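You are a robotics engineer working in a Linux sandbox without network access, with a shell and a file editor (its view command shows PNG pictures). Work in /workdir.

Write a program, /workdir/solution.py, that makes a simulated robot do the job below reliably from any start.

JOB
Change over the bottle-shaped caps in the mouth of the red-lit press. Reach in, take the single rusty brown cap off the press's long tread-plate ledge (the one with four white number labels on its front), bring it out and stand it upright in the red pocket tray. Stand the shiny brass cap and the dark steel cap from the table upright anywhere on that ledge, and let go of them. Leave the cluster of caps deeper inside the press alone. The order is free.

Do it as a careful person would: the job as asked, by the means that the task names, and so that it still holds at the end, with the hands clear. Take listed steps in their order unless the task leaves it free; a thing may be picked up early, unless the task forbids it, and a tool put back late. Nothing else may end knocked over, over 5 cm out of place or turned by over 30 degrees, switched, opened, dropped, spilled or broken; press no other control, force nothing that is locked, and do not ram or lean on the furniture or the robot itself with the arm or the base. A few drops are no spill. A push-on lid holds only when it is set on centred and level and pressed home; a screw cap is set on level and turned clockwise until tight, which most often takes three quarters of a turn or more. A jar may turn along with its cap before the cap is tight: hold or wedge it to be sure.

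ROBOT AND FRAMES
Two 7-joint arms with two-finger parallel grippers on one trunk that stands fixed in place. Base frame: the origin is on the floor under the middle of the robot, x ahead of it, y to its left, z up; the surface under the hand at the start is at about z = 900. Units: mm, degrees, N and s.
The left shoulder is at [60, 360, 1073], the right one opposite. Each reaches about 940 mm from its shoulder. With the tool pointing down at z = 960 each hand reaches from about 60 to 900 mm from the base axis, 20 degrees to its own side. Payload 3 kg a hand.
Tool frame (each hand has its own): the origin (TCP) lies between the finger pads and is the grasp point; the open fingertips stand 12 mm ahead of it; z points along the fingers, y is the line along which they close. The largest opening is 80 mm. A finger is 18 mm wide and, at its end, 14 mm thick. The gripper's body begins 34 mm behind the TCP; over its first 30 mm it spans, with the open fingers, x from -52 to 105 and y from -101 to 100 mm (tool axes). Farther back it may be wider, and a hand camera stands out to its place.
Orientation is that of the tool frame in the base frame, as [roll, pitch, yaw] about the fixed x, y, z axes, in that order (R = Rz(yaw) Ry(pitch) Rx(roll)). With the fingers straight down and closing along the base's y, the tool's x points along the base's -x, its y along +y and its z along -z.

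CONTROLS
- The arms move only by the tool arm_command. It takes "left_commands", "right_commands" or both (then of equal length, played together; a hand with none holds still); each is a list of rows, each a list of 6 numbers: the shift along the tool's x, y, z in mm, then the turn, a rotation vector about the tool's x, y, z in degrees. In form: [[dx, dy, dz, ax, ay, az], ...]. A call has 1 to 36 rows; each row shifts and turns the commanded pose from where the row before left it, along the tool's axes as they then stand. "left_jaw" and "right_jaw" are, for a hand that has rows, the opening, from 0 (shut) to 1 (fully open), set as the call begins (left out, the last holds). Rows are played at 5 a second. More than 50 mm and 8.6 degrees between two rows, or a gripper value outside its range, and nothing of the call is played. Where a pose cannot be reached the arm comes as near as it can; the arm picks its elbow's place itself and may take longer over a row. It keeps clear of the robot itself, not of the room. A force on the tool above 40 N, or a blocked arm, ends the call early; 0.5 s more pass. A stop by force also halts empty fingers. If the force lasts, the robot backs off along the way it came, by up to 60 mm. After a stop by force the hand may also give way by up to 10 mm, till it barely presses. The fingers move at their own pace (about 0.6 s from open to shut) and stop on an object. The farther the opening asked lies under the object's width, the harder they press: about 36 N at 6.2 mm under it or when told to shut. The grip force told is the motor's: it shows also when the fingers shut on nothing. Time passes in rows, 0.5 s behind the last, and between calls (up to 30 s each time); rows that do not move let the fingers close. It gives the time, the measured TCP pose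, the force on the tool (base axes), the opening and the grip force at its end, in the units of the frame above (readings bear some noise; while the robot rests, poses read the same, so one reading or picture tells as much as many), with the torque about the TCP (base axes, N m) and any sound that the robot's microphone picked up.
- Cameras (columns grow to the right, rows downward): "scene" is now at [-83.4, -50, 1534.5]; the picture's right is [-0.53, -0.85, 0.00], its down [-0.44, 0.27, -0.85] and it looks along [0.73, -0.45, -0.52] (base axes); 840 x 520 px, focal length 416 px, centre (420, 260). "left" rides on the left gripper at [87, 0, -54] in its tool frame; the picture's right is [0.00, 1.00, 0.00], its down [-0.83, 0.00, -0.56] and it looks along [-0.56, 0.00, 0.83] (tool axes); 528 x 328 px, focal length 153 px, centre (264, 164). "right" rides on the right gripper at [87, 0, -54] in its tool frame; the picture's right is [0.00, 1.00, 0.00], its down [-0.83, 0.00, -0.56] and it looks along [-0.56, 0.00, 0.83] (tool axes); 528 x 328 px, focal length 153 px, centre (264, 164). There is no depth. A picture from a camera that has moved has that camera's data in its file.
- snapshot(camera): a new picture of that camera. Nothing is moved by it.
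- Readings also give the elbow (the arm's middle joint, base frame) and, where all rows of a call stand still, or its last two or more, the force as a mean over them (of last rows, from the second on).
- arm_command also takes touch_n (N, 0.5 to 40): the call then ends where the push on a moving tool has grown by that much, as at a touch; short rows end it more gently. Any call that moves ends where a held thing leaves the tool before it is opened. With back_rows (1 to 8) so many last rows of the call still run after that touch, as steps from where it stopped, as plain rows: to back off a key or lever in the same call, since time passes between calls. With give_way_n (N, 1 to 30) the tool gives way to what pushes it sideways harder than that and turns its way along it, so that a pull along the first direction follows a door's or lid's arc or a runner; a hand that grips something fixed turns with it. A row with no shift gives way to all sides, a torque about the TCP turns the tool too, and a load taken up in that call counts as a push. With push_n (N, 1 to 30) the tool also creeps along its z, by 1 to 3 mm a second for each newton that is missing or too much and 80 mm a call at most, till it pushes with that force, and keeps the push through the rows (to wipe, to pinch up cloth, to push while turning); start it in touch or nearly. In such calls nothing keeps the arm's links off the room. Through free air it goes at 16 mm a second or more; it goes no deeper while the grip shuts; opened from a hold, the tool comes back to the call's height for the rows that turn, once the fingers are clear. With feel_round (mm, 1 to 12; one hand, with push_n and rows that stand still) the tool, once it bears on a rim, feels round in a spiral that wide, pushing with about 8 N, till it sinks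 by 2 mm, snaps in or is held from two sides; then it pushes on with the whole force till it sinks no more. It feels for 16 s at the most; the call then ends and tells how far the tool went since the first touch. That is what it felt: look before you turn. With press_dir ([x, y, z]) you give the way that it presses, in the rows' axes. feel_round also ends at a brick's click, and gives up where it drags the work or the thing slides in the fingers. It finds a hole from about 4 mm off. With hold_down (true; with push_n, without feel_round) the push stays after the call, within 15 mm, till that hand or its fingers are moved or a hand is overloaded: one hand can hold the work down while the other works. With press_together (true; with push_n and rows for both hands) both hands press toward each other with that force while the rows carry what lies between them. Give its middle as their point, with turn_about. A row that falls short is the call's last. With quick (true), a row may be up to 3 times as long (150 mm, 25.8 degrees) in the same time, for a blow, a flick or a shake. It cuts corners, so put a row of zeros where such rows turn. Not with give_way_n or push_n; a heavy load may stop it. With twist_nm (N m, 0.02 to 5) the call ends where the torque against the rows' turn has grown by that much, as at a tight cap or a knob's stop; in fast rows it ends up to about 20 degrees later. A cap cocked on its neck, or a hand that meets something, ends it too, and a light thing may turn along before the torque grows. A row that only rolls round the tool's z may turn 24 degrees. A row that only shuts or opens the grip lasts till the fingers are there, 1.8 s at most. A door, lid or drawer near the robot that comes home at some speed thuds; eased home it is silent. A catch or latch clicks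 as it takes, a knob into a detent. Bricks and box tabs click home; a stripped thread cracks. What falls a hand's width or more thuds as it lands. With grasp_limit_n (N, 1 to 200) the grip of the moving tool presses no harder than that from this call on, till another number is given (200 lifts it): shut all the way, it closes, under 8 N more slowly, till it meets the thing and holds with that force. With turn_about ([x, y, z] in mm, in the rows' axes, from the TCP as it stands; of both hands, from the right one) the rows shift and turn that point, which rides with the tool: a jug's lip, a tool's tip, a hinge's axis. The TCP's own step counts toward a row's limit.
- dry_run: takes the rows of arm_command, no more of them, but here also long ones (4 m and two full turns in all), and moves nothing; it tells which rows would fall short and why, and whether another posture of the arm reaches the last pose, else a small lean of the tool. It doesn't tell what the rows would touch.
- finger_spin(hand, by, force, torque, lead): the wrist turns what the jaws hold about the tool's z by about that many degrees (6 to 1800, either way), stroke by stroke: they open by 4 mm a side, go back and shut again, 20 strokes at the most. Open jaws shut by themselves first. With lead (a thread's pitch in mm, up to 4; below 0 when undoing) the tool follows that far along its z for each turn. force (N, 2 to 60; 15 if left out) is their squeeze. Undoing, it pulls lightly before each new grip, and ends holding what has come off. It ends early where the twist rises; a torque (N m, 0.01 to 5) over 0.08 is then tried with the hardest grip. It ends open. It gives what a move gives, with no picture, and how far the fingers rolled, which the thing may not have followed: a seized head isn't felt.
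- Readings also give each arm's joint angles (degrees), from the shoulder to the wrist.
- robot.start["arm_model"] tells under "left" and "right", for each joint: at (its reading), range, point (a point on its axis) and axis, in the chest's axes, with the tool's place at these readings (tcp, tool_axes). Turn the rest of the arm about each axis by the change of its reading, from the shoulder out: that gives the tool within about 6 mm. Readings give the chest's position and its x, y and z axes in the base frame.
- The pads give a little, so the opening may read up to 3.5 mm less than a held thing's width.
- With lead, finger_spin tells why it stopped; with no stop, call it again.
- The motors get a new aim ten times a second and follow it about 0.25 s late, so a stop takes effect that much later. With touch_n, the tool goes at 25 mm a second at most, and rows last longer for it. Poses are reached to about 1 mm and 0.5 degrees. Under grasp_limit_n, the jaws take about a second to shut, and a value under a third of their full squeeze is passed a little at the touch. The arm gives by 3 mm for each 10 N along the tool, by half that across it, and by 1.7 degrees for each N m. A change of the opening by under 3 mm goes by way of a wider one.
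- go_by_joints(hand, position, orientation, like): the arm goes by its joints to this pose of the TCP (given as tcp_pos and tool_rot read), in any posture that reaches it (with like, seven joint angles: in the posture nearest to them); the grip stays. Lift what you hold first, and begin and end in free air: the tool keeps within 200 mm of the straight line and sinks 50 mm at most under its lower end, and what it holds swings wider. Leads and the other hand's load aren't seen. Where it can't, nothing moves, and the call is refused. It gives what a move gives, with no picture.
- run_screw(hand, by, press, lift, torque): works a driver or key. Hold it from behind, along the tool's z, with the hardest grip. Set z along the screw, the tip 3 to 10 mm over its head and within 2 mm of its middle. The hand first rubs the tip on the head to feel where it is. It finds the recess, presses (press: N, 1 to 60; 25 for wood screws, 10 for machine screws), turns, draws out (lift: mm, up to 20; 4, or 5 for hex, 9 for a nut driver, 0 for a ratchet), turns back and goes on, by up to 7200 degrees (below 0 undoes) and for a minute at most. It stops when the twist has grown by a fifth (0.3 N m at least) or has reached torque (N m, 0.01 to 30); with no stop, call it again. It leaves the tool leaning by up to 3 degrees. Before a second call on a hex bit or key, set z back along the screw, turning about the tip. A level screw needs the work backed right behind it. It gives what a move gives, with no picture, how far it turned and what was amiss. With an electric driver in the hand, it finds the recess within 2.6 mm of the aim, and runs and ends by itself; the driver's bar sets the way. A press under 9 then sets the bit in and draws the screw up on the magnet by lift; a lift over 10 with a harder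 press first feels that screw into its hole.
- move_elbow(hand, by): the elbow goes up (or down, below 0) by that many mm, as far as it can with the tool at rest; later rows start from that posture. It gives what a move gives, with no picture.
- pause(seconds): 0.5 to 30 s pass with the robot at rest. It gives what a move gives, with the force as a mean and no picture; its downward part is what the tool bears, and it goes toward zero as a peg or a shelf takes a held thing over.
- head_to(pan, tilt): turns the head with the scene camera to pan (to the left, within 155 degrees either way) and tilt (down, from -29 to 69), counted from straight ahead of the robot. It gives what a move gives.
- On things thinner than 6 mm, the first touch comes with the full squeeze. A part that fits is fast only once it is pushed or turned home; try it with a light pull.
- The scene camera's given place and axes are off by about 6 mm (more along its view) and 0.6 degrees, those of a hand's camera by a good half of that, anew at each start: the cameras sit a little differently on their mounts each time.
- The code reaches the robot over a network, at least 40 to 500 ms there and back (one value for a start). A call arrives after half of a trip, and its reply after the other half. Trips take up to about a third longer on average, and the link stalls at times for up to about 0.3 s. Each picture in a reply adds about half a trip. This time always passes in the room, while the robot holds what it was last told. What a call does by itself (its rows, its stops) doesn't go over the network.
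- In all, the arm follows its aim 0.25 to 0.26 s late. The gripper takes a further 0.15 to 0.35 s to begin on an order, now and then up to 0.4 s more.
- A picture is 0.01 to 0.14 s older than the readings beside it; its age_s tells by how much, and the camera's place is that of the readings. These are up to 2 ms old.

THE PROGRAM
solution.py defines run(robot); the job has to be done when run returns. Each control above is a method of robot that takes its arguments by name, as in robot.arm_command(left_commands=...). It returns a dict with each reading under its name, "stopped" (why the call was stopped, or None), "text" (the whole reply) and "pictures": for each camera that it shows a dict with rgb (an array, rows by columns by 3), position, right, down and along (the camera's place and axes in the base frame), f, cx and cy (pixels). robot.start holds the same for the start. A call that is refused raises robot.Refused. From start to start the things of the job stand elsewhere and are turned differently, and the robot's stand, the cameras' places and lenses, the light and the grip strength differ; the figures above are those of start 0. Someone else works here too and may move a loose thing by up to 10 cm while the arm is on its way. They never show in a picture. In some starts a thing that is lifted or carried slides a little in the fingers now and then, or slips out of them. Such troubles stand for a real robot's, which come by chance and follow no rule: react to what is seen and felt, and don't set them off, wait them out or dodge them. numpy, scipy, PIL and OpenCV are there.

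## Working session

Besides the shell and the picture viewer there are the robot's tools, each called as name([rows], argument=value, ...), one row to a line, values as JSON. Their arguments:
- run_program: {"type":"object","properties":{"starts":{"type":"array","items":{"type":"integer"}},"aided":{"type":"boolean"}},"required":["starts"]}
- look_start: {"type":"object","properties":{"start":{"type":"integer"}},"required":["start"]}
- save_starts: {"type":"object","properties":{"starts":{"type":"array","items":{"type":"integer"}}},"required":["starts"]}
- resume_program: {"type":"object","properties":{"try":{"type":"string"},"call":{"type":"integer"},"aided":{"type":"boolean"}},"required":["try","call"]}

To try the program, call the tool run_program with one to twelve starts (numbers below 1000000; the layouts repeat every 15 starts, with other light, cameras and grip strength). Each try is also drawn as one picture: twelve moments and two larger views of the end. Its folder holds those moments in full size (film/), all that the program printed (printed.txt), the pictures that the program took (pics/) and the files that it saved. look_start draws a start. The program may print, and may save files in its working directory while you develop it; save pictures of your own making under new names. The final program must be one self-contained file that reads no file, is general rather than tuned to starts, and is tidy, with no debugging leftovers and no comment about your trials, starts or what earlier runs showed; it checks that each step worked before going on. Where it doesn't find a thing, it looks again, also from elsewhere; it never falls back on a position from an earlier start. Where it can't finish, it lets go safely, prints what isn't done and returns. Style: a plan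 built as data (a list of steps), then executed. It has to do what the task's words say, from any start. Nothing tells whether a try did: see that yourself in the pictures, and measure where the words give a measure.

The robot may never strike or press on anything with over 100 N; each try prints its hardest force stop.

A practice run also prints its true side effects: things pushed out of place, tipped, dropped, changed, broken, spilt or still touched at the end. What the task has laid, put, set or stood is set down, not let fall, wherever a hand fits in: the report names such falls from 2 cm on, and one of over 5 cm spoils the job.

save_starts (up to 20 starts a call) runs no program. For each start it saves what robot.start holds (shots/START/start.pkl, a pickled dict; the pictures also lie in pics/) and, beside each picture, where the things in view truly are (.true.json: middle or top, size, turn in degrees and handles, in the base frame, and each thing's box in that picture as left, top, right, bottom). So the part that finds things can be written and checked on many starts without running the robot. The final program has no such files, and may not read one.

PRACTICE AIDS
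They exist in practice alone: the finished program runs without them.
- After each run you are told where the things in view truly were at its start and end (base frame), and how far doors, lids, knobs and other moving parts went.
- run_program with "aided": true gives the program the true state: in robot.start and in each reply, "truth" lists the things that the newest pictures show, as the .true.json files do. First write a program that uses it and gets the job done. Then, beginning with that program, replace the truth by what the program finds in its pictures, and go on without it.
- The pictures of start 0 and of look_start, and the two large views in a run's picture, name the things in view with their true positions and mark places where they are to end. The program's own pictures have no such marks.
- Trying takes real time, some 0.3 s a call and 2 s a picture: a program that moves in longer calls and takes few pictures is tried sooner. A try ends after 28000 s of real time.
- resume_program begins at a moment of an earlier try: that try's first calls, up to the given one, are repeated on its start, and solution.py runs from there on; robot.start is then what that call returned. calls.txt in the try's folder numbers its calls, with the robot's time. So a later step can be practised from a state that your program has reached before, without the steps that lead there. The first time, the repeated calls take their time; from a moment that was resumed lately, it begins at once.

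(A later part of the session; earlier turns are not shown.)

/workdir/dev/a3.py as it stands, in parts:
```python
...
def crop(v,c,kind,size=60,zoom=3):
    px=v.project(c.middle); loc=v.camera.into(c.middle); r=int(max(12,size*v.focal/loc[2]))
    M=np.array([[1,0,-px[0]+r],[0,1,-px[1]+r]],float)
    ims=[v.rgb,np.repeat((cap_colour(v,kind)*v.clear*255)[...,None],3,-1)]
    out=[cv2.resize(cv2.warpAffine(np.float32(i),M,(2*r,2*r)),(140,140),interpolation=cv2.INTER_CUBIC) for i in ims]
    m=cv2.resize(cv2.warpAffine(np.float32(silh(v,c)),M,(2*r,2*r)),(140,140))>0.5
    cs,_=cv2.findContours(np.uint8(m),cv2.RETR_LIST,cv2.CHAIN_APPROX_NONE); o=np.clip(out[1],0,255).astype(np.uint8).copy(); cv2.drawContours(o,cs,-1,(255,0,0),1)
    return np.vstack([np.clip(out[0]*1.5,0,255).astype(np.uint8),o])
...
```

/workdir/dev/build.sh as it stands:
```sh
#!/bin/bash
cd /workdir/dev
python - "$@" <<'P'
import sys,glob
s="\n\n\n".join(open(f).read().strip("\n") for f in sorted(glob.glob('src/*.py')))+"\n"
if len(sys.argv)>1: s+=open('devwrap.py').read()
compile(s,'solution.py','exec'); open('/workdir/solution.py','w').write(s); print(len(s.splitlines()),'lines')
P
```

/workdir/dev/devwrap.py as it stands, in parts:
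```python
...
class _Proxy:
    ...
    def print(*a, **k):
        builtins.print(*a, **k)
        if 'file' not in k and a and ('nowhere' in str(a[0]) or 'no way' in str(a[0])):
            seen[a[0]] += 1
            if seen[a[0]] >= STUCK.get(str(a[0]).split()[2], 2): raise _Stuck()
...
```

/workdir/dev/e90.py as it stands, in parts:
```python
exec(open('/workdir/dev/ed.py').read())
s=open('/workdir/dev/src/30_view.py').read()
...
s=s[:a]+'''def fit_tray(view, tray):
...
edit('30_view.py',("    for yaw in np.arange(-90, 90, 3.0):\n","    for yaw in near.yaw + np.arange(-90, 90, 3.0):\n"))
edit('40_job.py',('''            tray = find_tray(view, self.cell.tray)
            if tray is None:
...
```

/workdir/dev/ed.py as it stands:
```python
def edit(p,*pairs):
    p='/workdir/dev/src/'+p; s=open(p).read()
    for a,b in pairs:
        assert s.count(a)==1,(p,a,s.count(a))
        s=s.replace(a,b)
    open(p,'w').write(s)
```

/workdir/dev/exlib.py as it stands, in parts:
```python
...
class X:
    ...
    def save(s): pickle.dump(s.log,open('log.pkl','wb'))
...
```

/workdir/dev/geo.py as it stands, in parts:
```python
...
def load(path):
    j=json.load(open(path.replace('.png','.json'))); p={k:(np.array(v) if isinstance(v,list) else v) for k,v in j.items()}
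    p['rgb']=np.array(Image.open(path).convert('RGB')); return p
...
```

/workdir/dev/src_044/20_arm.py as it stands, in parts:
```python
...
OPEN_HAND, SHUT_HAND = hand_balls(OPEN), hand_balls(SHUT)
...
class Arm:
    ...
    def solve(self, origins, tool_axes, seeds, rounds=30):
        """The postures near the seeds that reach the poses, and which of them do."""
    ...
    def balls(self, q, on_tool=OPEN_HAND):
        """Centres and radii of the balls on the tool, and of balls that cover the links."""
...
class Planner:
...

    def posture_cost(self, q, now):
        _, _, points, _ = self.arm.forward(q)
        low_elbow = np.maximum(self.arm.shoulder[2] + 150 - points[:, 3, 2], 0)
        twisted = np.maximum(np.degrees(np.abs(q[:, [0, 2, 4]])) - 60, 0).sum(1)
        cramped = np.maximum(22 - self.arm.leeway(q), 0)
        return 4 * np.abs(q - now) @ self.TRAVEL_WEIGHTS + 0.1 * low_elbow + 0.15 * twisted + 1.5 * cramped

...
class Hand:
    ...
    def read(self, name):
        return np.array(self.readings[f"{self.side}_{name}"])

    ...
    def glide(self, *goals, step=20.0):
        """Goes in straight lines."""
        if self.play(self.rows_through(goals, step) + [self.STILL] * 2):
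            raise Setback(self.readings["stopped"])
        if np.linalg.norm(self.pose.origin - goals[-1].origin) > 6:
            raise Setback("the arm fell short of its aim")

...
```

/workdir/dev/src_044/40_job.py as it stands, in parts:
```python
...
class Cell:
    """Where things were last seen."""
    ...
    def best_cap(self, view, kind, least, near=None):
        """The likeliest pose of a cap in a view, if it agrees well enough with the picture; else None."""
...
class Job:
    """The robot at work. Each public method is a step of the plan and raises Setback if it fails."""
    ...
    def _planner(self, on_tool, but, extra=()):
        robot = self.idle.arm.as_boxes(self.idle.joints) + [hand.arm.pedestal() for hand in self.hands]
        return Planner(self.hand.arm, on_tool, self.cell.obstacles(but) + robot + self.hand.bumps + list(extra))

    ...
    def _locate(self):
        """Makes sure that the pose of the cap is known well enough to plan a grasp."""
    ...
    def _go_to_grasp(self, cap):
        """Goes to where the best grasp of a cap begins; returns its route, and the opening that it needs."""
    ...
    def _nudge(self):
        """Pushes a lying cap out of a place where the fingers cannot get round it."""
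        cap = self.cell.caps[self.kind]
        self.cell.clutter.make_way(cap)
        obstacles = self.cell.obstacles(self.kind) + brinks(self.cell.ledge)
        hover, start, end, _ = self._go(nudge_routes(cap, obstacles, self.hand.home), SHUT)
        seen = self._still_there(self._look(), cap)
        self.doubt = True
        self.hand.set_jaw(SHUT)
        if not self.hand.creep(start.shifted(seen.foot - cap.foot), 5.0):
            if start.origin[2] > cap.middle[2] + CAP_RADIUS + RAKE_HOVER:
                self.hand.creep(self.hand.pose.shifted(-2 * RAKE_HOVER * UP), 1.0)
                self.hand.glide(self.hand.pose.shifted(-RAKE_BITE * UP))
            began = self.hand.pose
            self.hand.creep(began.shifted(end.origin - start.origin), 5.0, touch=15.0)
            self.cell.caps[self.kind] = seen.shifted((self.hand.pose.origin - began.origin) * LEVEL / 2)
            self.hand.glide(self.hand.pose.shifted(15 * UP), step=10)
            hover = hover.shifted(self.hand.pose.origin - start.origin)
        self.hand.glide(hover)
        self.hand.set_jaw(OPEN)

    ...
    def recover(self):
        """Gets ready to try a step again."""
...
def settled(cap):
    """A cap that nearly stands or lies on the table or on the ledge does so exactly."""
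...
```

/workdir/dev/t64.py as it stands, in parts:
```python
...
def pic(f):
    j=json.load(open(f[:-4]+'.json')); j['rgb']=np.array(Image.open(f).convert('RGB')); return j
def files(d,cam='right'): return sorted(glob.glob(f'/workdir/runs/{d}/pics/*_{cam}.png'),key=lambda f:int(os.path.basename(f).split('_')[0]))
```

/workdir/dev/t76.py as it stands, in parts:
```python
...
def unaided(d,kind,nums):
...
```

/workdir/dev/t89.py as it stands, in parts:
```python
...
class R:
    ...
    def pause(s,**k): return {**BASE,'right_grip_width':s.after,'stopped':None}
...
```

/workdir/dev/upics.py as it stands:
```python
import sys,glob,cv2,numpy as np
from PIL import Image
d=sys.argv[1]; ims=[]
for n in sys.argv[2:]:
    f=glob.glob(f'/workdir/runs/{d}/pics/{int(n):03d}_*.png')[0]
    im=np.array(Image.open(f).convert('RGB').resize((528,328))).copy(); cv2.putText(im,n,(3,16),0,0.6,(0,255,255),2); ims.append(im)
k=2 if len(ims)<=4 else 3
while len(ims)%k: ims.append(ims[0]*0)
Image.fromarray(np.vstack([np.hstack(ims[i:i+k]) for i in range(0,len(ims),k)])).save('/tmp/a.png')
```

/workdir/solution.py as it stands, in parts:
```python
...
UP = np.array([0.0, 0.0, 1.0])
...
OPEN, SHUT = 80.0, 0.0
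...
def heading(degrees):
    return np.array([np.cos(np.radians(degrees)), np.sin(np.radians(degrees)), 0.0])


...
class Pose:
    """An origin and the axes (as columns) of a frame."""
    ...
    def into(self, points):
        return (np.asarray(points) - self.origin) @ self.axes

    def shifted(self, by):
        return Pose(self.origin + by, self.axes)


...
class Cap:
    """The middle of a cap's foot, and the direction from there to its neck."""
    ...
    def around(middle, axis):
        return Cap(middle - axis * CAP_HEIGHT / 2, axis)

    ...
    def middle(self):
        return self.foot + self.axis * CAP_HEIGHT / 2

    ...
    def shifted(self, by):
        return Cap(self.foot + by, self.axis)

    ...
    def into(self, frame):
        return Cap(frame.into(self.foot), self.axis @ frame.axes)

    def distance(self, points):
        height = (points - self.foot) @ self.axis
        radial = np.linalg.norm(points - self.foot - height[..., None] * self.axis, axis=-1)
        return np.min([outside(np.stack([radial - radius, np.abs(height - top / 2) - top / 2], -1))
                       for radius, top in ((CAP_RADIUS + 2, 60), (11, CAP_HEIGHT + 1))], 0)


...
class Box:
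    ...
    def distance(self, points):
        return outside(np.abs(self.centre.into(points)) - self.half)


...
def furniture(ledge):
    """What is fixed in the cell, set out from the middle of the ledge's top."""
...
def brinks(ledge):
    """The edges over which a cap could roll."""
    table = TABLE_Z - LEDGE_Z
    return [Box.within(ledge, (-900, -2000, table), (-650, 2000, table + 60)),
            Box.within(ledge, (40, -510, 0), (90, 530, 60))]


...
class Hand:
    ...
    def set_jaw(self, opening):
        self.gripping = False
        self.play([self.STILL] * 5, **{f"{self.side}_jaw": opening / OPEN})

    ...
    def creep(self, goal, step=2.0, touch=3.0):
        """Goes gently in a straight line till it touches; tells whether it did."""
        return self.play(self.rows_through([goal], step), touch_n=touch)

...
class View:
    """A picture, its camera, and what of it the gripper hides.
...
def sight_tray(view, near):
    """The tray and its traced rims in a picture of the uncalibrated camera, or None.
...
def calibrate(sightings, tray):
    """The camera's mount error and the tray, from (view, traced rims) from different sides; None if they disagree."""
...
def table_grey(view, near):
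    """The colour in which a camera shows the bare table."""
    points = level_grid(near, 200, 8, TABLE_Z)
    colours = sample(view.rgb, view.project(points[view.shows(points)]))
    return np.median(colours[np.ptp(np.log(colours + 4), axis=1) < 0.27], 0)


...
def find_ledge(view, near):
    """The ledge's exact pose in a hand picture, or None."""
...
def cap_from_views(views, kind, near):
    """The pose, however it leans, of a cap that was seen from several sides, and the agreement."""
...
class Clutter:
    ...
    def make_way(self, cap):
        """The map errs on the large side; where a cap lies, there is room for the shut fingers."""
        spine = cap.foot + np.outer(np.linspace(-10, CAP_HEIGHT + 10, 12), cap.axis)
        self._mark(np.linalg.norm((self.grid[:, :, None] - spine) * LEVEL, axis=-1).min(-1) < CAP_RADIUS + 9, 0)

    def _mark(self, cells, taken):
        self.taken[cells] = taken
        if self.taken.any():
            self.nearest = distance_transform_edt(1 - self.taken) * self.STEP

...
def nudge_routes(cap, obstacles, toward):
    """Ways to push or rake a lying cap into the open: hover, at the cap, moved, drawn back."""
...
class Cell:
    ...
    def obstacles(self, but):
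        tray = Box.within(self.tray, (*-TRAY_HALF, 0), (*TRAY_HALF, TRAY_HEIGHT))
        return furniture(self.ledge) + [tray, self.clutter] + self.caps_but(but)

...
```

View /workdir/runs/044_start493/film.png

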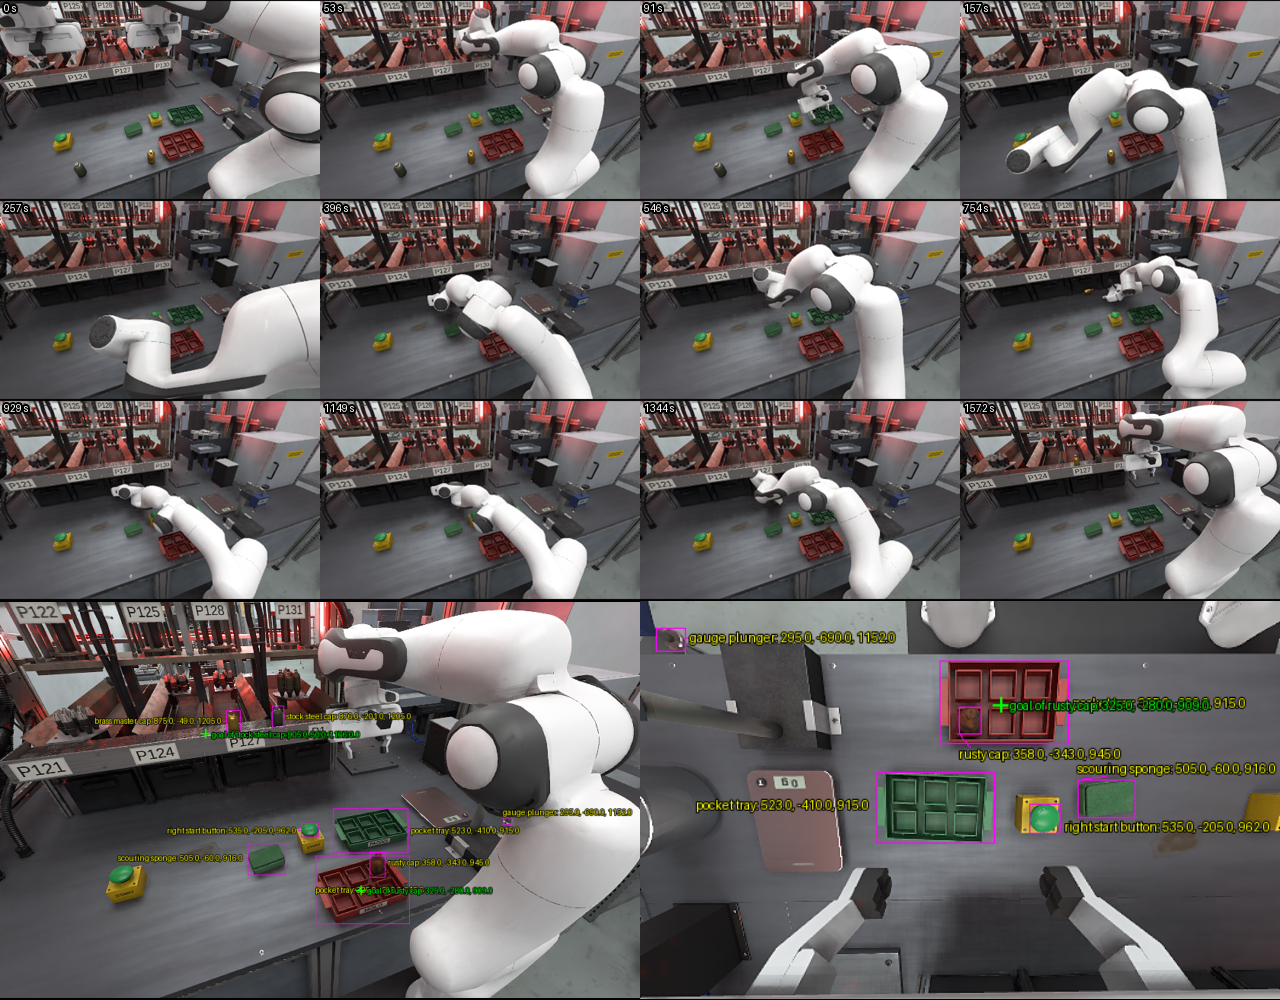

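```bash
cd /workdir; python - <<'P'
import json,glob,numpy as np,os
calls=[l.split() for l in open('/workdir/runs/044_start493/calls.txt')]
snaps=[c for c in calls if c[3]=='snapshot']
F=[f for f in sorted(glob.glob('/workdir/runs/044_start493/pics/*.json')) if not os.path.basename(f).startswith('000')]
print(len(snaps),len(F))
prev=0
for c,f in zip(snaps,F):
    n=int(c[0]); between=''.join(x[3][0] for x in calls[prev:n-1] if x[3]!='pause'); prev=n
    j=json.load(open(f))
    if n>200: print(n,c[1],os.path.basename(f)[:-5].replace('_right','r').replace('_left','l'),between,np.round(j['position']).astype(int).tolist(),np.round(j['along'],1).tolist())
P
```

```text
128 128
203 366.2 267r aaaaaaaag [793, -43, 1053] [0.6, -0.2, -0.8]
211 378.0 276r gggggg [823, -201, 1053] [0.5, 0.4, -0.8]
218 394.1 283r ggggg [760, -49, 1088] [0.5, -0.1, -0.9]
229 422.6 296r aaaaaaaag [770, -64, 1079] [0.4, -0.2, -0.9]
235 432.5 302r gggg [824, -202, 1053] [0.5, 0.4, -0.8]
242 448.5 310r ggggg [760, -47, 1088] [0.5, -0.1, -0.9]
251 469.1 320r aaaaaag [796, -43, 1053] [0.6, -0.2, -0.8]
259 480.9 328r gggggg [824, -201, 1054] [0.5, 0.4, -0.8]
267 499.7 337r gggggg [759, -50, 1088] [0.5, -0.1, -0.8]
276 519.8 347r aaaaaag [796, -43, 1053] [0.6, -0.2, -0.8]
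283 531.8 354r ggggg [823, -201, 1053] [0.5, 0.4, -0.8]
290 548.9 362r ggggg [760, -49, 1088] [0.5, -0.1, -0.9]
301 575.3 374r aaaaaaaag [772, -63, 1079] [0.4, -0.2, -0.9]
308 586.0 381r ggggg [824, -201, 1053] [0.5, 0.4, -0.8]
315 603.0 388r ggggg [759, -46, 1088] [0.5, -0.1, -0.8]
326 627.5 400r aaaaaaaag [794, -42, 1053] [0.6, -0.2, -0.8]
334 639.4 409r gggggg [823, -201, 1053] [0.5, 0.4, -0.8]
342 658.0 417r gggggg [759, -50, 1087] [0.5, -0.1, -0.9]
353 686.2 429r aaaaaaaag [771, -63, 1079] [0.4, -0.2, -0.9]
358 696.1 434r ggg [859, -239, 1054] [0.3, 0.5, -0.8]
364 711.8 440r gggg [754, -61, 1086] [0.5, -0.0, -0.9]
373 734.1 450r aaaaaag [805, -99, 1080] [0.5, -0.0, -0.9]
380 746.1 457r ggggg [858, -239, 1053] [0.3, 0.5, -0.8]
386 761.8 464r gggg [754, -62, 1087] [0.5, -0.0, -0.9]
397 785.5 475r aaaaaaaag [804, -99, 1080] [0.5, -0.0, -0.9]
404 797.4 483r ggggg [859, -239, 1053] [0.3, 0.5, -0.8]
410 813.2 489r gggg [755, -60, 1086] [0.5, -0.0, -0.9]
421 837.7 501r aaaaaaaag [803, -99, 1079] [0.5, -0.0, -0.9]
428 849.6 508r ggggg [858, -240, 1053] [0.3, 0.5, -0.8]
434 865.2 514r gggg [754, -59, 1087] [0.5, -0.0, -0.8]
445 889.8 526r aaaaaaaag [805, -100, 1080] [0.5, 0.0, -0.9]
452 901.3 533r ggggg [859, -240, 1054] [0.3, 0.5, -0.8]
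458 917.0 539r gggg [754, -62, 1086] [0.5, -0.0, -0.8]
469 939.4 551r aaaaaaaag [804, -100, 1079] [0.5, -0.0, -0.9]
476 951.4 558r ggggg [859, -240, 1053] [0.3, 0.5, -0.8]
482 967.2 564r gggg [754, -62, 1086] [0.5, -0.0, -0.8]
494 997.3 577r aaaaaaaagg [788, -112, 1100] [0.3, -0.0, -1.0]
500 1006.9 583r gggg [858, -239, 1054] [0.3, 0.5, -0.8]
506 1022.7 589r gggg [756, -54, 1087] [0.5, -0.1, -0.9]
515 1044.4 599r aaaaaag [789, -45, 1054] [0.6, -0.2, -0.8]
523 1056.1 607r gggggg [815, -203, 1053] [0.5, 0.4, -0.8]
529 1080.8 613r gggg [755, -51, 1086] [0.5, -0.1, -0.9]
540 1105.3 625r aaaaaaaag [803, -99, 1079] [0.5, -0.0, -0.9]
547 1117.0 632r ggggg [858, -240, 1053] [0.3, 0.5, -0.8]
553 1133.3 638r gggg [754, -62, 1086] [0.5, -0.0, -0.9]
565 1165.5 651r aaaaaaaagg [787, -113, 1100] [0.3, 0.0, -1.0]
569 1170.5 655r gg [814, 4, 1053] [0.5, -0.4, -0.8]
573 1182.9 659r gg [754, -52, 1087] [0.5, -0.1, -0.9]
584 1207.4 670r aaaaaaaag [804, -100, 1079] [0.5, -0.0, -0.9]
591 1219.1 678r ggggg [858, -239, 1053] [0.3, 0.5, -0.8]
597 1234.8 684r gggg [764, -63, 1088] [0.4, -0.0, -0.9]
609 1264.2 696r aaaaaaaagg [787, -113, 1100] [0.3, -0.0, -1.0]
616 1274.7 704r ggggg [836, -246, 1053] [0.3, 0.5, -0.8]
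624 1295.1 712r gggggg [763, -136, 1087] [0.3, 0.1, -0.9]
635 1325.4 723r aaaaaaaag [779, -124, 1116] [0.1, -0.0, -1.0]
638 1329.2 726r g [682, -58, 1079] [0.4, -0.3, -0.9]
641 1335.6 729r g [745, -30, 1042] [-0.0, 0.1, -1.0]
649 1350.9 738r aaaaaa [744, -31, 1040] [-0.0, 0.1, -1.0]
652 1356.5 741r g [625, 89, 1151] [-0.1, 0.0, -1.0]
659 1371.4 748r aaaag [604, 89, 1128] [-0.1, 0.0, -1.0]
662 1375.4 751r g [489, 90, 1080] [0.5, -0.0, -0.9]
666 1384.6 755r gg [525, 89, 1083] [0.6, 0.0, -0.8]
674 1399.2 763r aaaaaa [524, 89, 1114] [0.6, 0.0, -0.8]
677 1403.2 766r g [523, 89, 1124] [0.6, -0.0, -0.8]
685 1421.9 775r aaaagg [602, 89, 1128] [-0.1, 0.0, -1.0]
688 1425.8 778r g [487, 91, 1079] [0.5, -0.0, -0.9]
691 1434.1 781r g [696, 92, 1084] [-0.6, -0.0, -0.8]
699 1448.2 789r aaaaaa [695, 90, 1113] [-0.6, -0.0, -0.8]
702 1452.5 792r g [614, 128, 1124] [-0.6, -0.0, -0.8]
709 1468.1 799r aaaag [523, 129, 1127] [-0.1, -0.0, -1.0]
712 1471.9 802r g [402, 129, 1080] [0.5, -0.0, -0.9]
716 1481.9 806r gg [664, 129, 1062] [-0.7, 0.0, -0.7]
724 1496.5 815r aaaaaa [664, 128, 1093] [-0.7, 0.0, -0.7]
728 1505.6 819r gg [471, 52, 1106] [-0.7, 0.2, -0.7]
734 1518.6 825r aaaa [472, 52, 1076] [-0.7, 0.2, -0.7]
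738 1527.4 829r gg [292, 96, 1125] [0.2, -0.0, -1.0]
741 1531.3 832r a [364, 81, 1044] [0.2, -0.0, -1.0]
747 1540.4 838r aaaa [446, 85, 1155] [0.2, -0.0, -1.0]
750 1544.8 841r g [767, -47, 1155] [0.2, 0.0, -1.0]
756 1559.2 847r aaaa [826, -56, 1392] [0.2, 0.0, -1.0]
759 1562.7 850r g [805, -199, 1402] [0.1, 0.0, -1.0]
763 1569.0 855r gg [367, -270, 1136] [-0.0, -0.1, -1.0]
```

```bash
cd /workdir/dev; ls ../runs/044_start493/film; python - <<'P'
from PIL import Image
import glob,numpy as np
F=sorted(glob.glob('/workdir/runs/044_start493/film/*'))
ims=[]
for k in (5,7,8,9):
    im=Image.open(F[k]).convert('RGB'); w,h=im.size
    ims.append(np.array(im.crop((int(.28*w),int(.28*h),int(.78*w),int(.78*h))).resize((780,480),3)))
Image.fromarray(np.vstack([np.hstack(ims[:2]),np.hstack(ims[2:])])).save('/tmp/b.png')
P
python upics.py 044_start493 310 320 328 440 450 564 577 696 723
```

```text
00_0s.png
01_53s.png
02_91s.png
03_157s.png
04_257s.png
05_396s.png
06_546s.png
07_754s.png
08_929s.png
09_1149s.png
10_1344s.png
11_1572s.png
```

View /tmp/b.png

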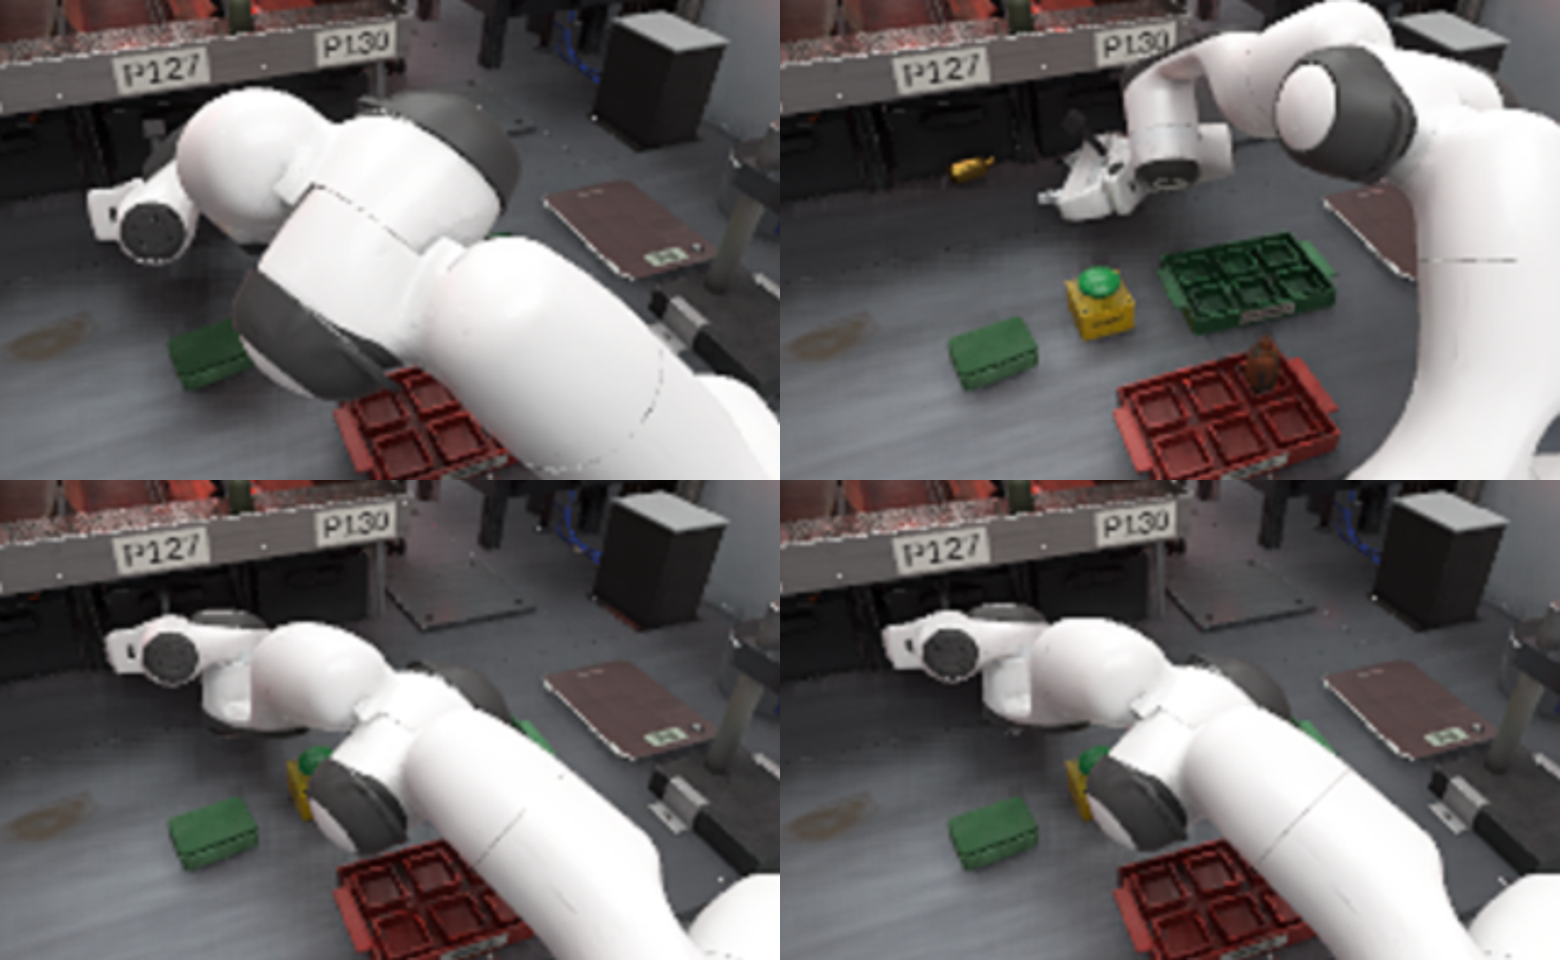

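View /tmp/a.png

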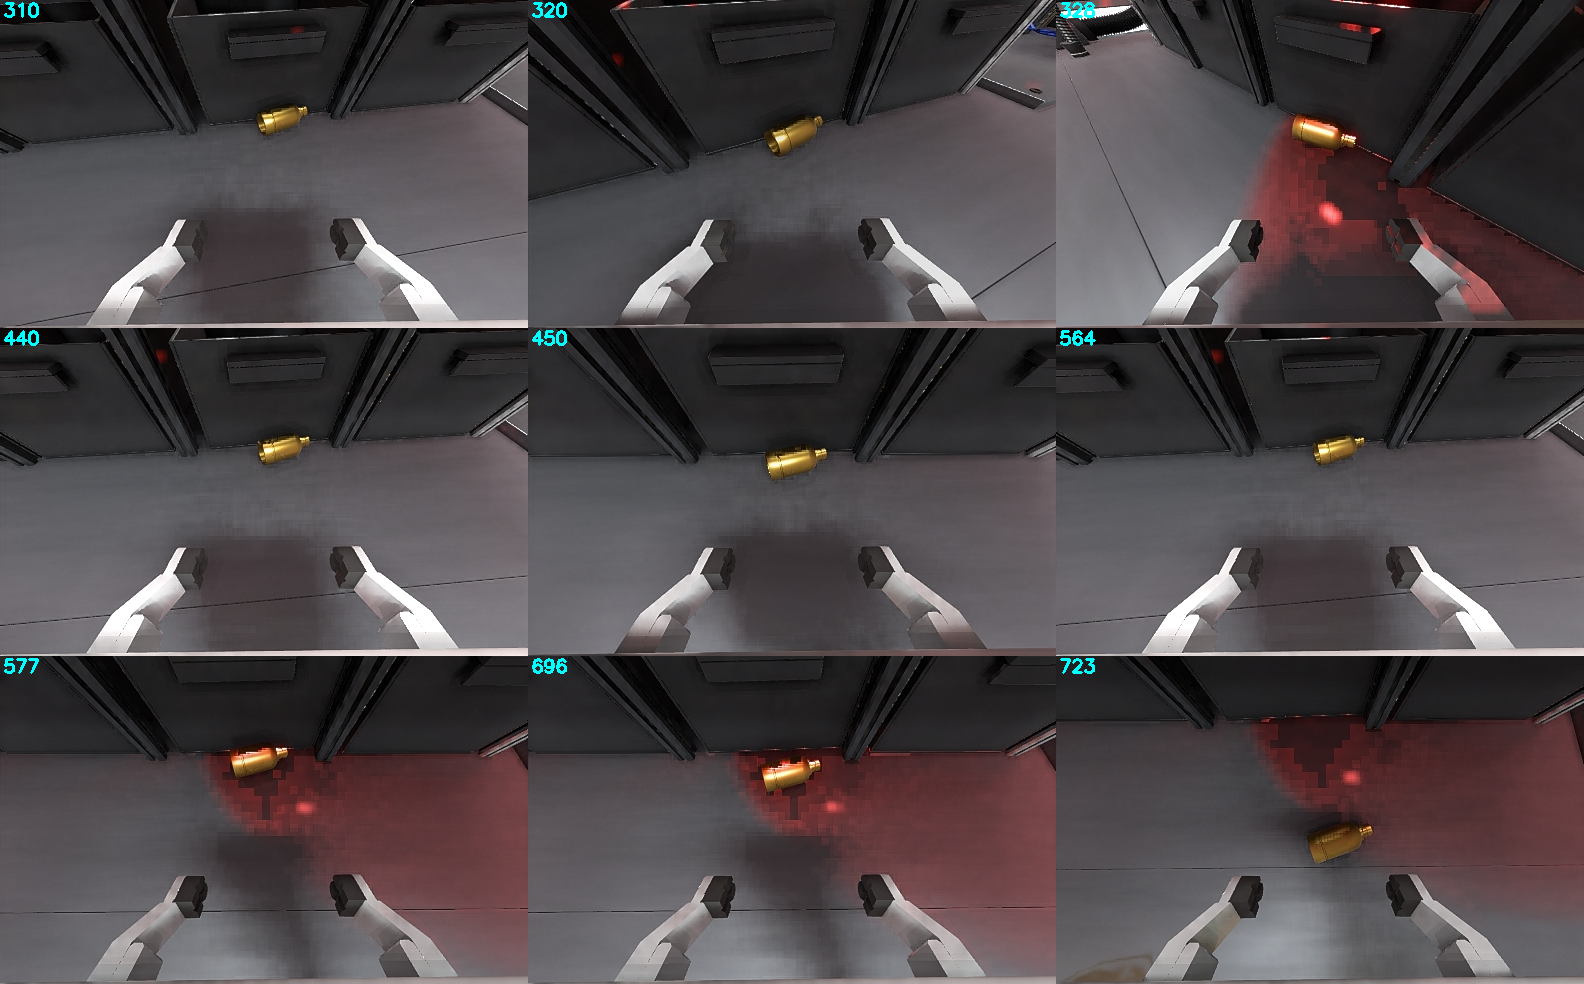

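```bash
cd /workdir/dev; python - <<'P'
exec(open('/workdir/dev/ed.py').read())
edit('20_arm.py',("""    def posture_cost(self, q, now):
""","""    def headroom(self, q, most):
        \"\"\"How far the tool can rise from a posture, up to so many mm.\"\"\"
        rises, pose = np.arange(most + 1), self.arm.pose(q)
        gaps = self.gaps(self.arm.solve(pose.origin + np.outer(rises, UP), pose.axes, [q] * len(rises), 8)[0])
        return rises[(gaps >= np.minimum(gaps[:, :1], 2 * self.LEAST_GAP)).all(0)].max()

    def posture_cost(self, q, now):
"""))
edit('40_job.py',("""            self.hand.glide(self.hand.pose.shifted(15 * UP), step=10)
""","""            rise = self._planner(SHUT_HAND, self.kind).headroom(self.hand.joints, 15)
            self.hand.glide(self.hand.pose.shifted(rise * UP), step=10)
"""))
P
cat > t90.py <<'P'
exec(open('/workdir/dev/t76.py').read().split("if __name__=='__main__' and")[0])
job,V=unaided('044_start493','brass',list(range(0,40))+[267,276,283]); cell=job.cell
for n in sorted(V)[1:]:
    l=find_ledge(V[n],cell.ledge)
    if l is not None: print(n,l.origin.round(1),round(l.yaw,2)); cell.ledge=l; break
near=cell.best_cap(V[267],'brass',0.5); cap,a=cap_from_views([V[267],V[276]],'brass',near); cap=settled(cap); print(cap,a,cell.ledge.into(cap.middle))
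lay=13;F=files('044_start493','right'); tray=cell.tray; S=[]
for f in F[1:5]:
    v=View(pic(f),80.); tray,tr=sight_tray(v,tray); S.append((v,tr))
mount,tray=calibrate(S,tray); grey=table_grey(S[0][0],tray.origin); print(type(mount),mount,grey)
def plain(x): return ('P',x.origin,x.axes) if isinstance(x,Pose) else x
pickle.dump(dict(mount=plain(mount),grey=grey,ledge=plain(cell.ledge),tray=plain(tray),cap=(cap.foot,cap.axis)),open('/workdir/dev/s493.pkl','wb'))
P
python t90.py; cat > probe493.py <<'P'


import pickle as _pickle, time as _time, sys as _sys
class _Proxy:
    def __init__(s, robot):
        s.r = robot; s.Refused = robot.Refused; s.job = None
        s.start = {**_pickle.load(open('/workdir/shots/0/start.pkl', 'rb')), **robot.pause(seconds=0.5)}
    def __getattr__(s, name):
        def call(**kw):
            o = getattr(s.r, name)(**kw)
            if name == 'arm_command':
                q = np.radians(o['right_joint angles']); arm = s.job.hand.arm; c, r = arm.balls(q, SHUT_HAND); F = furniture(s.job.cell.ledge)
                d = (F[1].distance(c) - r)[0]; dl = np.min([f.distance(c[:, -7:]) - r[-7:] for f in F[:1] + F[2:]])
                print(' ', _sys._getframe(2).f_code.co_name, len(kw['right_commands']), o['right_tcp_pos'], 'F', o['right_wrist_force'], 'q', np.round(o['right_joint angles']).astype(int).tolist(), 'ledge gap %.1f ball %d' % (d.min(), d.argmin() - len(d)), 'links other %.0f' % dl, (o['stopped'] or '')[:90])
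            return o
        return call
def run(robot):
    D = {k: Pose(*v[1:]) if isinstance(v, tuple) and isinstance(v[0], str) else v for k, v in _pickle.load(open('/workdir/dev/s493.pkl', 'rb')).items()}
    p = _Proxy(robot); job = p.job = Job(p); job.hand, job.idle = job.hands[1], job.hands[0]; job.main = job.hand
    job.cell = cell = Cell(D['tray'], D['ledge']); job.kind = 'brass'
    g = cell.clutter.grid; tx, ty = 325, -280
    cell.clutter._mark(((np.abs(g[...,0]-tx-198)<80)&(np.abs(g[...,1]-ty+130)<125))|((np.abs(g[...,0]-tx-180)<48)&(np.abs(g[...,1]-ty-220)<62)),1)
    cell.caps['rusty']=Cap(np.array([358,-343,906.]),UP); cell.caps['steel']=Cap(np.array([876,-201,1166.]),UP)
    cell.caps['brass'] = Cap(*D['cap']); job.hand.lens = {'mount': D['mount'], 'grey': D['grey']}
    go = job._go
    def _go(offers, opening=OPEN):
        r = go(offers, opening)
        if opening == SHUT: print('route', [x.origin.round(1).tolist() for x in r], 'z', r[1].axes[:, 2].round(2), 'y', r[1].axes[:, 1].round(2))
        return r
    job._go = _go
    for n in range(ROUNDS):
        try:
            if n: job._locate()
            cap = cell.caps['brass']; print('cap', cap.middle.round(1), cap.axis.round(2))
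            try: job._go_to_grasp(cap); print('graspable'); break
            except Unreachable: job._nudge()
        except Setback as e: print('setback', e); job.recover()
ROUNDS = 3
P
./build.sh; cat probe493.py >> ../solution.py
```

```text
26 [ 902.4   50.8 1166. ] 0.51
Cap(foot=array([937.91, -60.93, 918.2 ]), axis=array([ 0.23, -0.97,  0.  ])) 0.8743383291307865 [  42.99 -150.12 -247.8 ]
<class 'numpy.ndarray'> [-3.3  -3.65  6.07  0.22  0.37 -0.18] [103.01 102.59 106.87]
1900 lines
```

resume_program(try="044_start493", call=211)

```text
start 493: the program ran to its end; ended at 442 s after 34 calls; force stops 0; side effects: cap stock tipped; cap master was dropped, not set down; brass master cap was let fall 8 cm into its place; stock steel cap was let fall 4 cm into its place; picture: runs/045_start493/film.png
truly, at the start (base frame, mm): rusty cap middle [867.0, -273.0, 1205.0], turned -105.0 degrees; pocket tray middle [325.0, -280.0, 915.0], turned -90.0 degrees; brass master cap middle [289.0, -107.0, 939.0], turned 159.0 degrees; tread plate ledge top [905.0, 50.0, 1166.0], turned -90.0 degrees; stock steel cap middle [335.0, 203.0, 939.0], turned -154.0 degrees; right start button middle [535.0, -205.0, 962.0], slid to -0.0 (shut 0.0, open 4.0); left start button middle [535.0, 305.0, 962.0], slid to -0.0 (shut 0.0, open 4.0)
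truly, at the end (base frame, mm): rusty cap middle [358.0, -343.0, 945.0], turned 87.0 degrees; pocket tray middle [325.0, -280.0, 915.0], turned -90.0 degrees; brass master cap middle [390.0, -46.0, 939.0], turned 159.0 degrees; tread plate ledge top [905.0, 50.0, 1166.0], turned -90.0 degrees; stock steel cap middle [474.0, 207.0, 918.0], turned 126.0 degrees; scouring sponge middle [505.0, -60.0, 916.0]; right start button middle [535.0, -205.0, 962.0], slid to -0.0 (shut 0.0, open 4.0); left start button middle [535.0, 305.0, 962.0], slid to -0.0 (shut 0.0, open 4.0)
truly, parts that move: right start button slides from 0 (shut) to 4 (open) mm: -0 at the start, -0 to -0 on the way, -0 at the end; left start button slides from 0 (shut) to 4 (open) mm: -0 at the start, -0 to -0 on the way, -0 at the end; gauge plunger slides from 0 (shut) to 32 (open) mm: -0 at the start, -0 to -0 on the way, -0 at the end; parts scale tare button slides from 0 (shut) to 2 (open) mm: -0 at the start, -0 to -0 on the way, -0 at the end; right pin carriage slides from 0 (shut) to 485 (open) mm: 215 at the start, 215 to 215 on the way, 215 at the end
cap [946.7 -98.9 918.2] [ 0.23 -0.97  0.  ]
route [[773.6, -52.0, 986.1], [942.4, -72.6, 956.1], [846.9, -94.7, 956.1], [678.1, -74.1, 1001.1]] z [ 0.91 -0.11 -0.41] y [-0.12 -0.99  0.  ]
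setback the cap is not where it was
  glide 3 [774.5, -52.0, 986.0] F [-0.7, -0.1, 0.1] q [62, 45, -48, 93, -89, 10, -49] ledge gap 48.0 ball -12 links other 42 
  set_jaw 5 [774.5, -52.0, 986.1] F [0.9, -0.4, 0.0] q [62, 45, -48, 93, -89, 10, -49] ledge gap 48.0 ball -12 links other 42 
cap [389.9 -45.4 939. ] [0. 0. 1.]
graspable
```

```bash
cd /workdir; cp dev/solution_044.py solution.py
```

```text
(no output)
```

```bash
cd /workdir/dev; python - <<'P'
s=open('probe493.py').read()
i=s.index("    for n in range(ROUNDS):")
s=s[:i]+'''    cell.caps['steel']=Cap.around(np.array([474,207,918.]),heading(36)); cell.caps['other']=Cap(np.array([390,-46,900.]),UP)
    cap = cell.caps['brass']; cell.clutter.make_way(cap); hand = job.hand
    hover, start, end, _ = job._go(nudge_routes(cap, cell.obstacles('brass') + brinks(cell.ledge), hand.home), SHUT)
    hand.set_jaw(SHUT); hand.creep(start, 5.0)
    try:
        hand.creep(hand.pose.shifted(-9 * UP), 1.0); low = hand.pose
        rise = job._planner(SHUT_HAND, 'brass').headroom(hand.joints, 15); print('headroom', rise)
        hand.glide(low.shifted(rise * UP), step=10); hand.glide(low); print('old lift'); hand.glide(low.shifted(15 * UP), step=10)
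        hand.glide(low); print('stroke'); hand.creep(low.shifted(end.origin - start.origin), 5.0, touch=15.0); low = hand.pose
        print('headroom', job._planner(SHUT_HAND, 'brass').headroom(hand.joints, 15)); hand.glide(low.shifted(15 * UP), step=10)
        hand.glide(hover.shifted(hand.pose.origin - start.origin))
    except Setback as e: print('setback', e)
'''
open('probe493b.py','w').write(s)
P
./build.sh; cat probe493b.py >> ../solution.py
```

```text
1900 lines
```

resume_program(try="044_start493", call=211)

```text
start 493: the program ran to its end; ended at 413 s after 9 calls; force stops 0; side effects: cap stock tipped; cap master was dropped, not set down; brass master cap was let fall 8 cm into its place; stock steel cap was let fall 4 cm into its place; picture: runs/046_start493/film.png
truly, at the start (base frame, mm): rusty cap middle [867.0, -273.0, 1205.0], turned -105.0 degrees; pocket tray middle [325.0, -280.0, 915.0], turned -90.0 degrees; brass master cap middle [289.0, -107.0, 939.0], turned 159.0 degrees; tread plate ledge top [905.0, 50.0, 1166.0], turned -90.0 degrees; stock steel cap middle [335.0, 203.0, 939.0], turned -154.0 degrees; right start button middle [535.0, -205.0, 962.0], slid to -0.0 (shut 0.0, open 4.0); left start button middle [535.0, 305.0, 962.0], slid to -0.0 (shut 0.0, open 4.0)
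truly, at the end (base frame, mm): rusty cap middle [358.0, -343.0, 945.0], turned 87.0 degrees; pocket tray middle [325.0, -280.0, 915.0], turned -90.0 degrees; brass master cap middle [390.0, -46.0, 939.0], turned 159.0 degrees; tread plate ledge top [905.0, 50.0, 1166.0], turned -90.0 degrees; stock steel cap middle [474.0, 207.0, 918.0], turned 126.0 degrees; inner right reject bin middle [1066.0, -78.0, 967.0], turned -90.0 degrees; inner left reject bin middle [1066.0, 178.0, 967.0], turned -90.0 degrees; right reject bin middle [1066.0, -335.0, 967.0], turned -90.0 degrees; right start button middle [535.0, -205.0, 962.0], slid to -0.0 (shut 0.0, open 4.0); scouring sponge middle [505.0, -60.0, 916.0]
truly, parts that move: right start button slides from 0 (shut) to 4 (open) mm: -0 at the start, -0 to -0 on the way, -0 at the end; left start button slides from 0 (shut) to 4 (open) mm: -0 at the start, -0 to -0 on the way, -0 at the end
route [[773.6, -52.0, 986.1], [942.4, -72.6, 956.1], [846.9, -94.7, 956.1], [678.1, -74.1, 1001.1]] z [ 0.91 -0.11 -0.41] y [-0.12 -0.99  0.  ]
  set_jaw 5 [773.4, -51.8, 985.5] F [-0.7, -1.2, 0.1] q [62, 45, -48, 93, -89, 10, -50] ledge gap 48.8 ball -12 links other 42 
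  creep 34 [939.9, -72.1, 956.6] F [-0.1, 0.1, 0.6] q [26, 73, -19, 40, -55, 18, -98] ledge gap 8.3 ball -1 links other 10 
  creep 9 [941.7, -70.5, 954.3] F [-0.3, -0.2, -0.4] q [25, 74, -19, 37, -55, 19, -98] ledge gap 9.1 ball -1 links other 5 
headroom 15
  glide 4 [941.1, -72.6, 961.3] F [-0.8, 0.2, 0.5] q [25, 73, -19, 40, -55, 19, -98] ledge gap 7.3 ball -1 links other 12 
setback the arm fell short of its aim
```

```bash
cd /workdir; cp dev/solution_044.py solution.py; sed -n '219,228p;243,250p;268,275p;291,300p;316,325p;343,352p;365,372p;387,396p' runs/044_start493/calls.txt | awk '{printf "%s:%s:%s(%.1f) ", $1,$2,substr($4,1,2),$2-p; p=$2; if ($4=="pause") print ""}'
```

```text
219:396.5:ar(396.5) 220:403.8:ar(7.3) 221:407.3:ar(3.5) 222:408.4:ar(1.1) 223:413.0:ar(4.6) 224:414.4:ar(1.4) 225:417.1:ar(2.7) 226:419.3:ar(2.2) 227:421.4:go(2.1) 228:422.5:pa(1.1) 
243:451.0:ar(28.5) 244:458.4:ar(7.4) 245:460.5:ar(2.1) 246:461.5:ar(1.0) 247:464.3:ar(2.8) 248:466.6:ar(2.3) 249:468.0:go(1.4) 250:469.1:pa(1.1) 
268:502.0:ar(32.9) 269:509.4:ar(7.4) 270:510.9:ar(1.5) 271:512.1:ar(1.2) 272:514.9:ar(2.8) 273:517.2:ar(2.3) 274:518.7:go(1.5) 275:519.7:pa(1.0) 
291:551.2:ar(31.5) 292:558.6:ar(7.4) 293:560.1:ar(1.5) 294:561.2:ar(1.1) 295:565.8:ar(4.6) 296:567.1:ar(1.3) 297:569.9:ar(2.8) 298:572.0:ar(2.1) 299:574.2:go(2.2) 300:575.3:pa(1.1) 
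316:605.7:ar(30.4) 317:613.1:ar(7.4) 318:616.5:ar(3.4) 319:617.6:ar(1.1) 320:618.5:ar(0.9) 321:619.9:ar(1.4) 322:622.6:ar(2.7) 323:625.0:ar(2.4) 324:626.4:go(1.4) 325:627.5:pa(1.1) 
343:660.5:ar(33.0) 344:667.9:ar(7.4) 345:670.5:ar(2.6) 346:671.6:ar(1.1) 347:676.2:ar(4.6) 348:677.5:ar(1.3) 349:680.3:ar(2.8) 350:682.6:ar(2.3) 351:685.1:go(2.5) 352:686.2:pa(1.1) 
365:714.5:ar(28.3) 366:721.9:ar(7.4) 367:725.2:ar(3.3) 368:726.5:ar(1.3) 369:729.3:ar(2.8) 370:731.5:ar(2.2) 371:733.0:go(1.5) 372:734.0:pa(1.0) 
387:764.1:ar(30.1) 388:771.4:ar(7.3) 389:774.2:ar(2.8) 390:775.3:ar(1.1) 391:776.4:ar(1.1) 392:777.8:ar(1.4) 393:780.5:ar(2.7) 394:782.9:ar(2.4) 395:784.4:go(1.5) 396:785.5:pa(1.1) 
```

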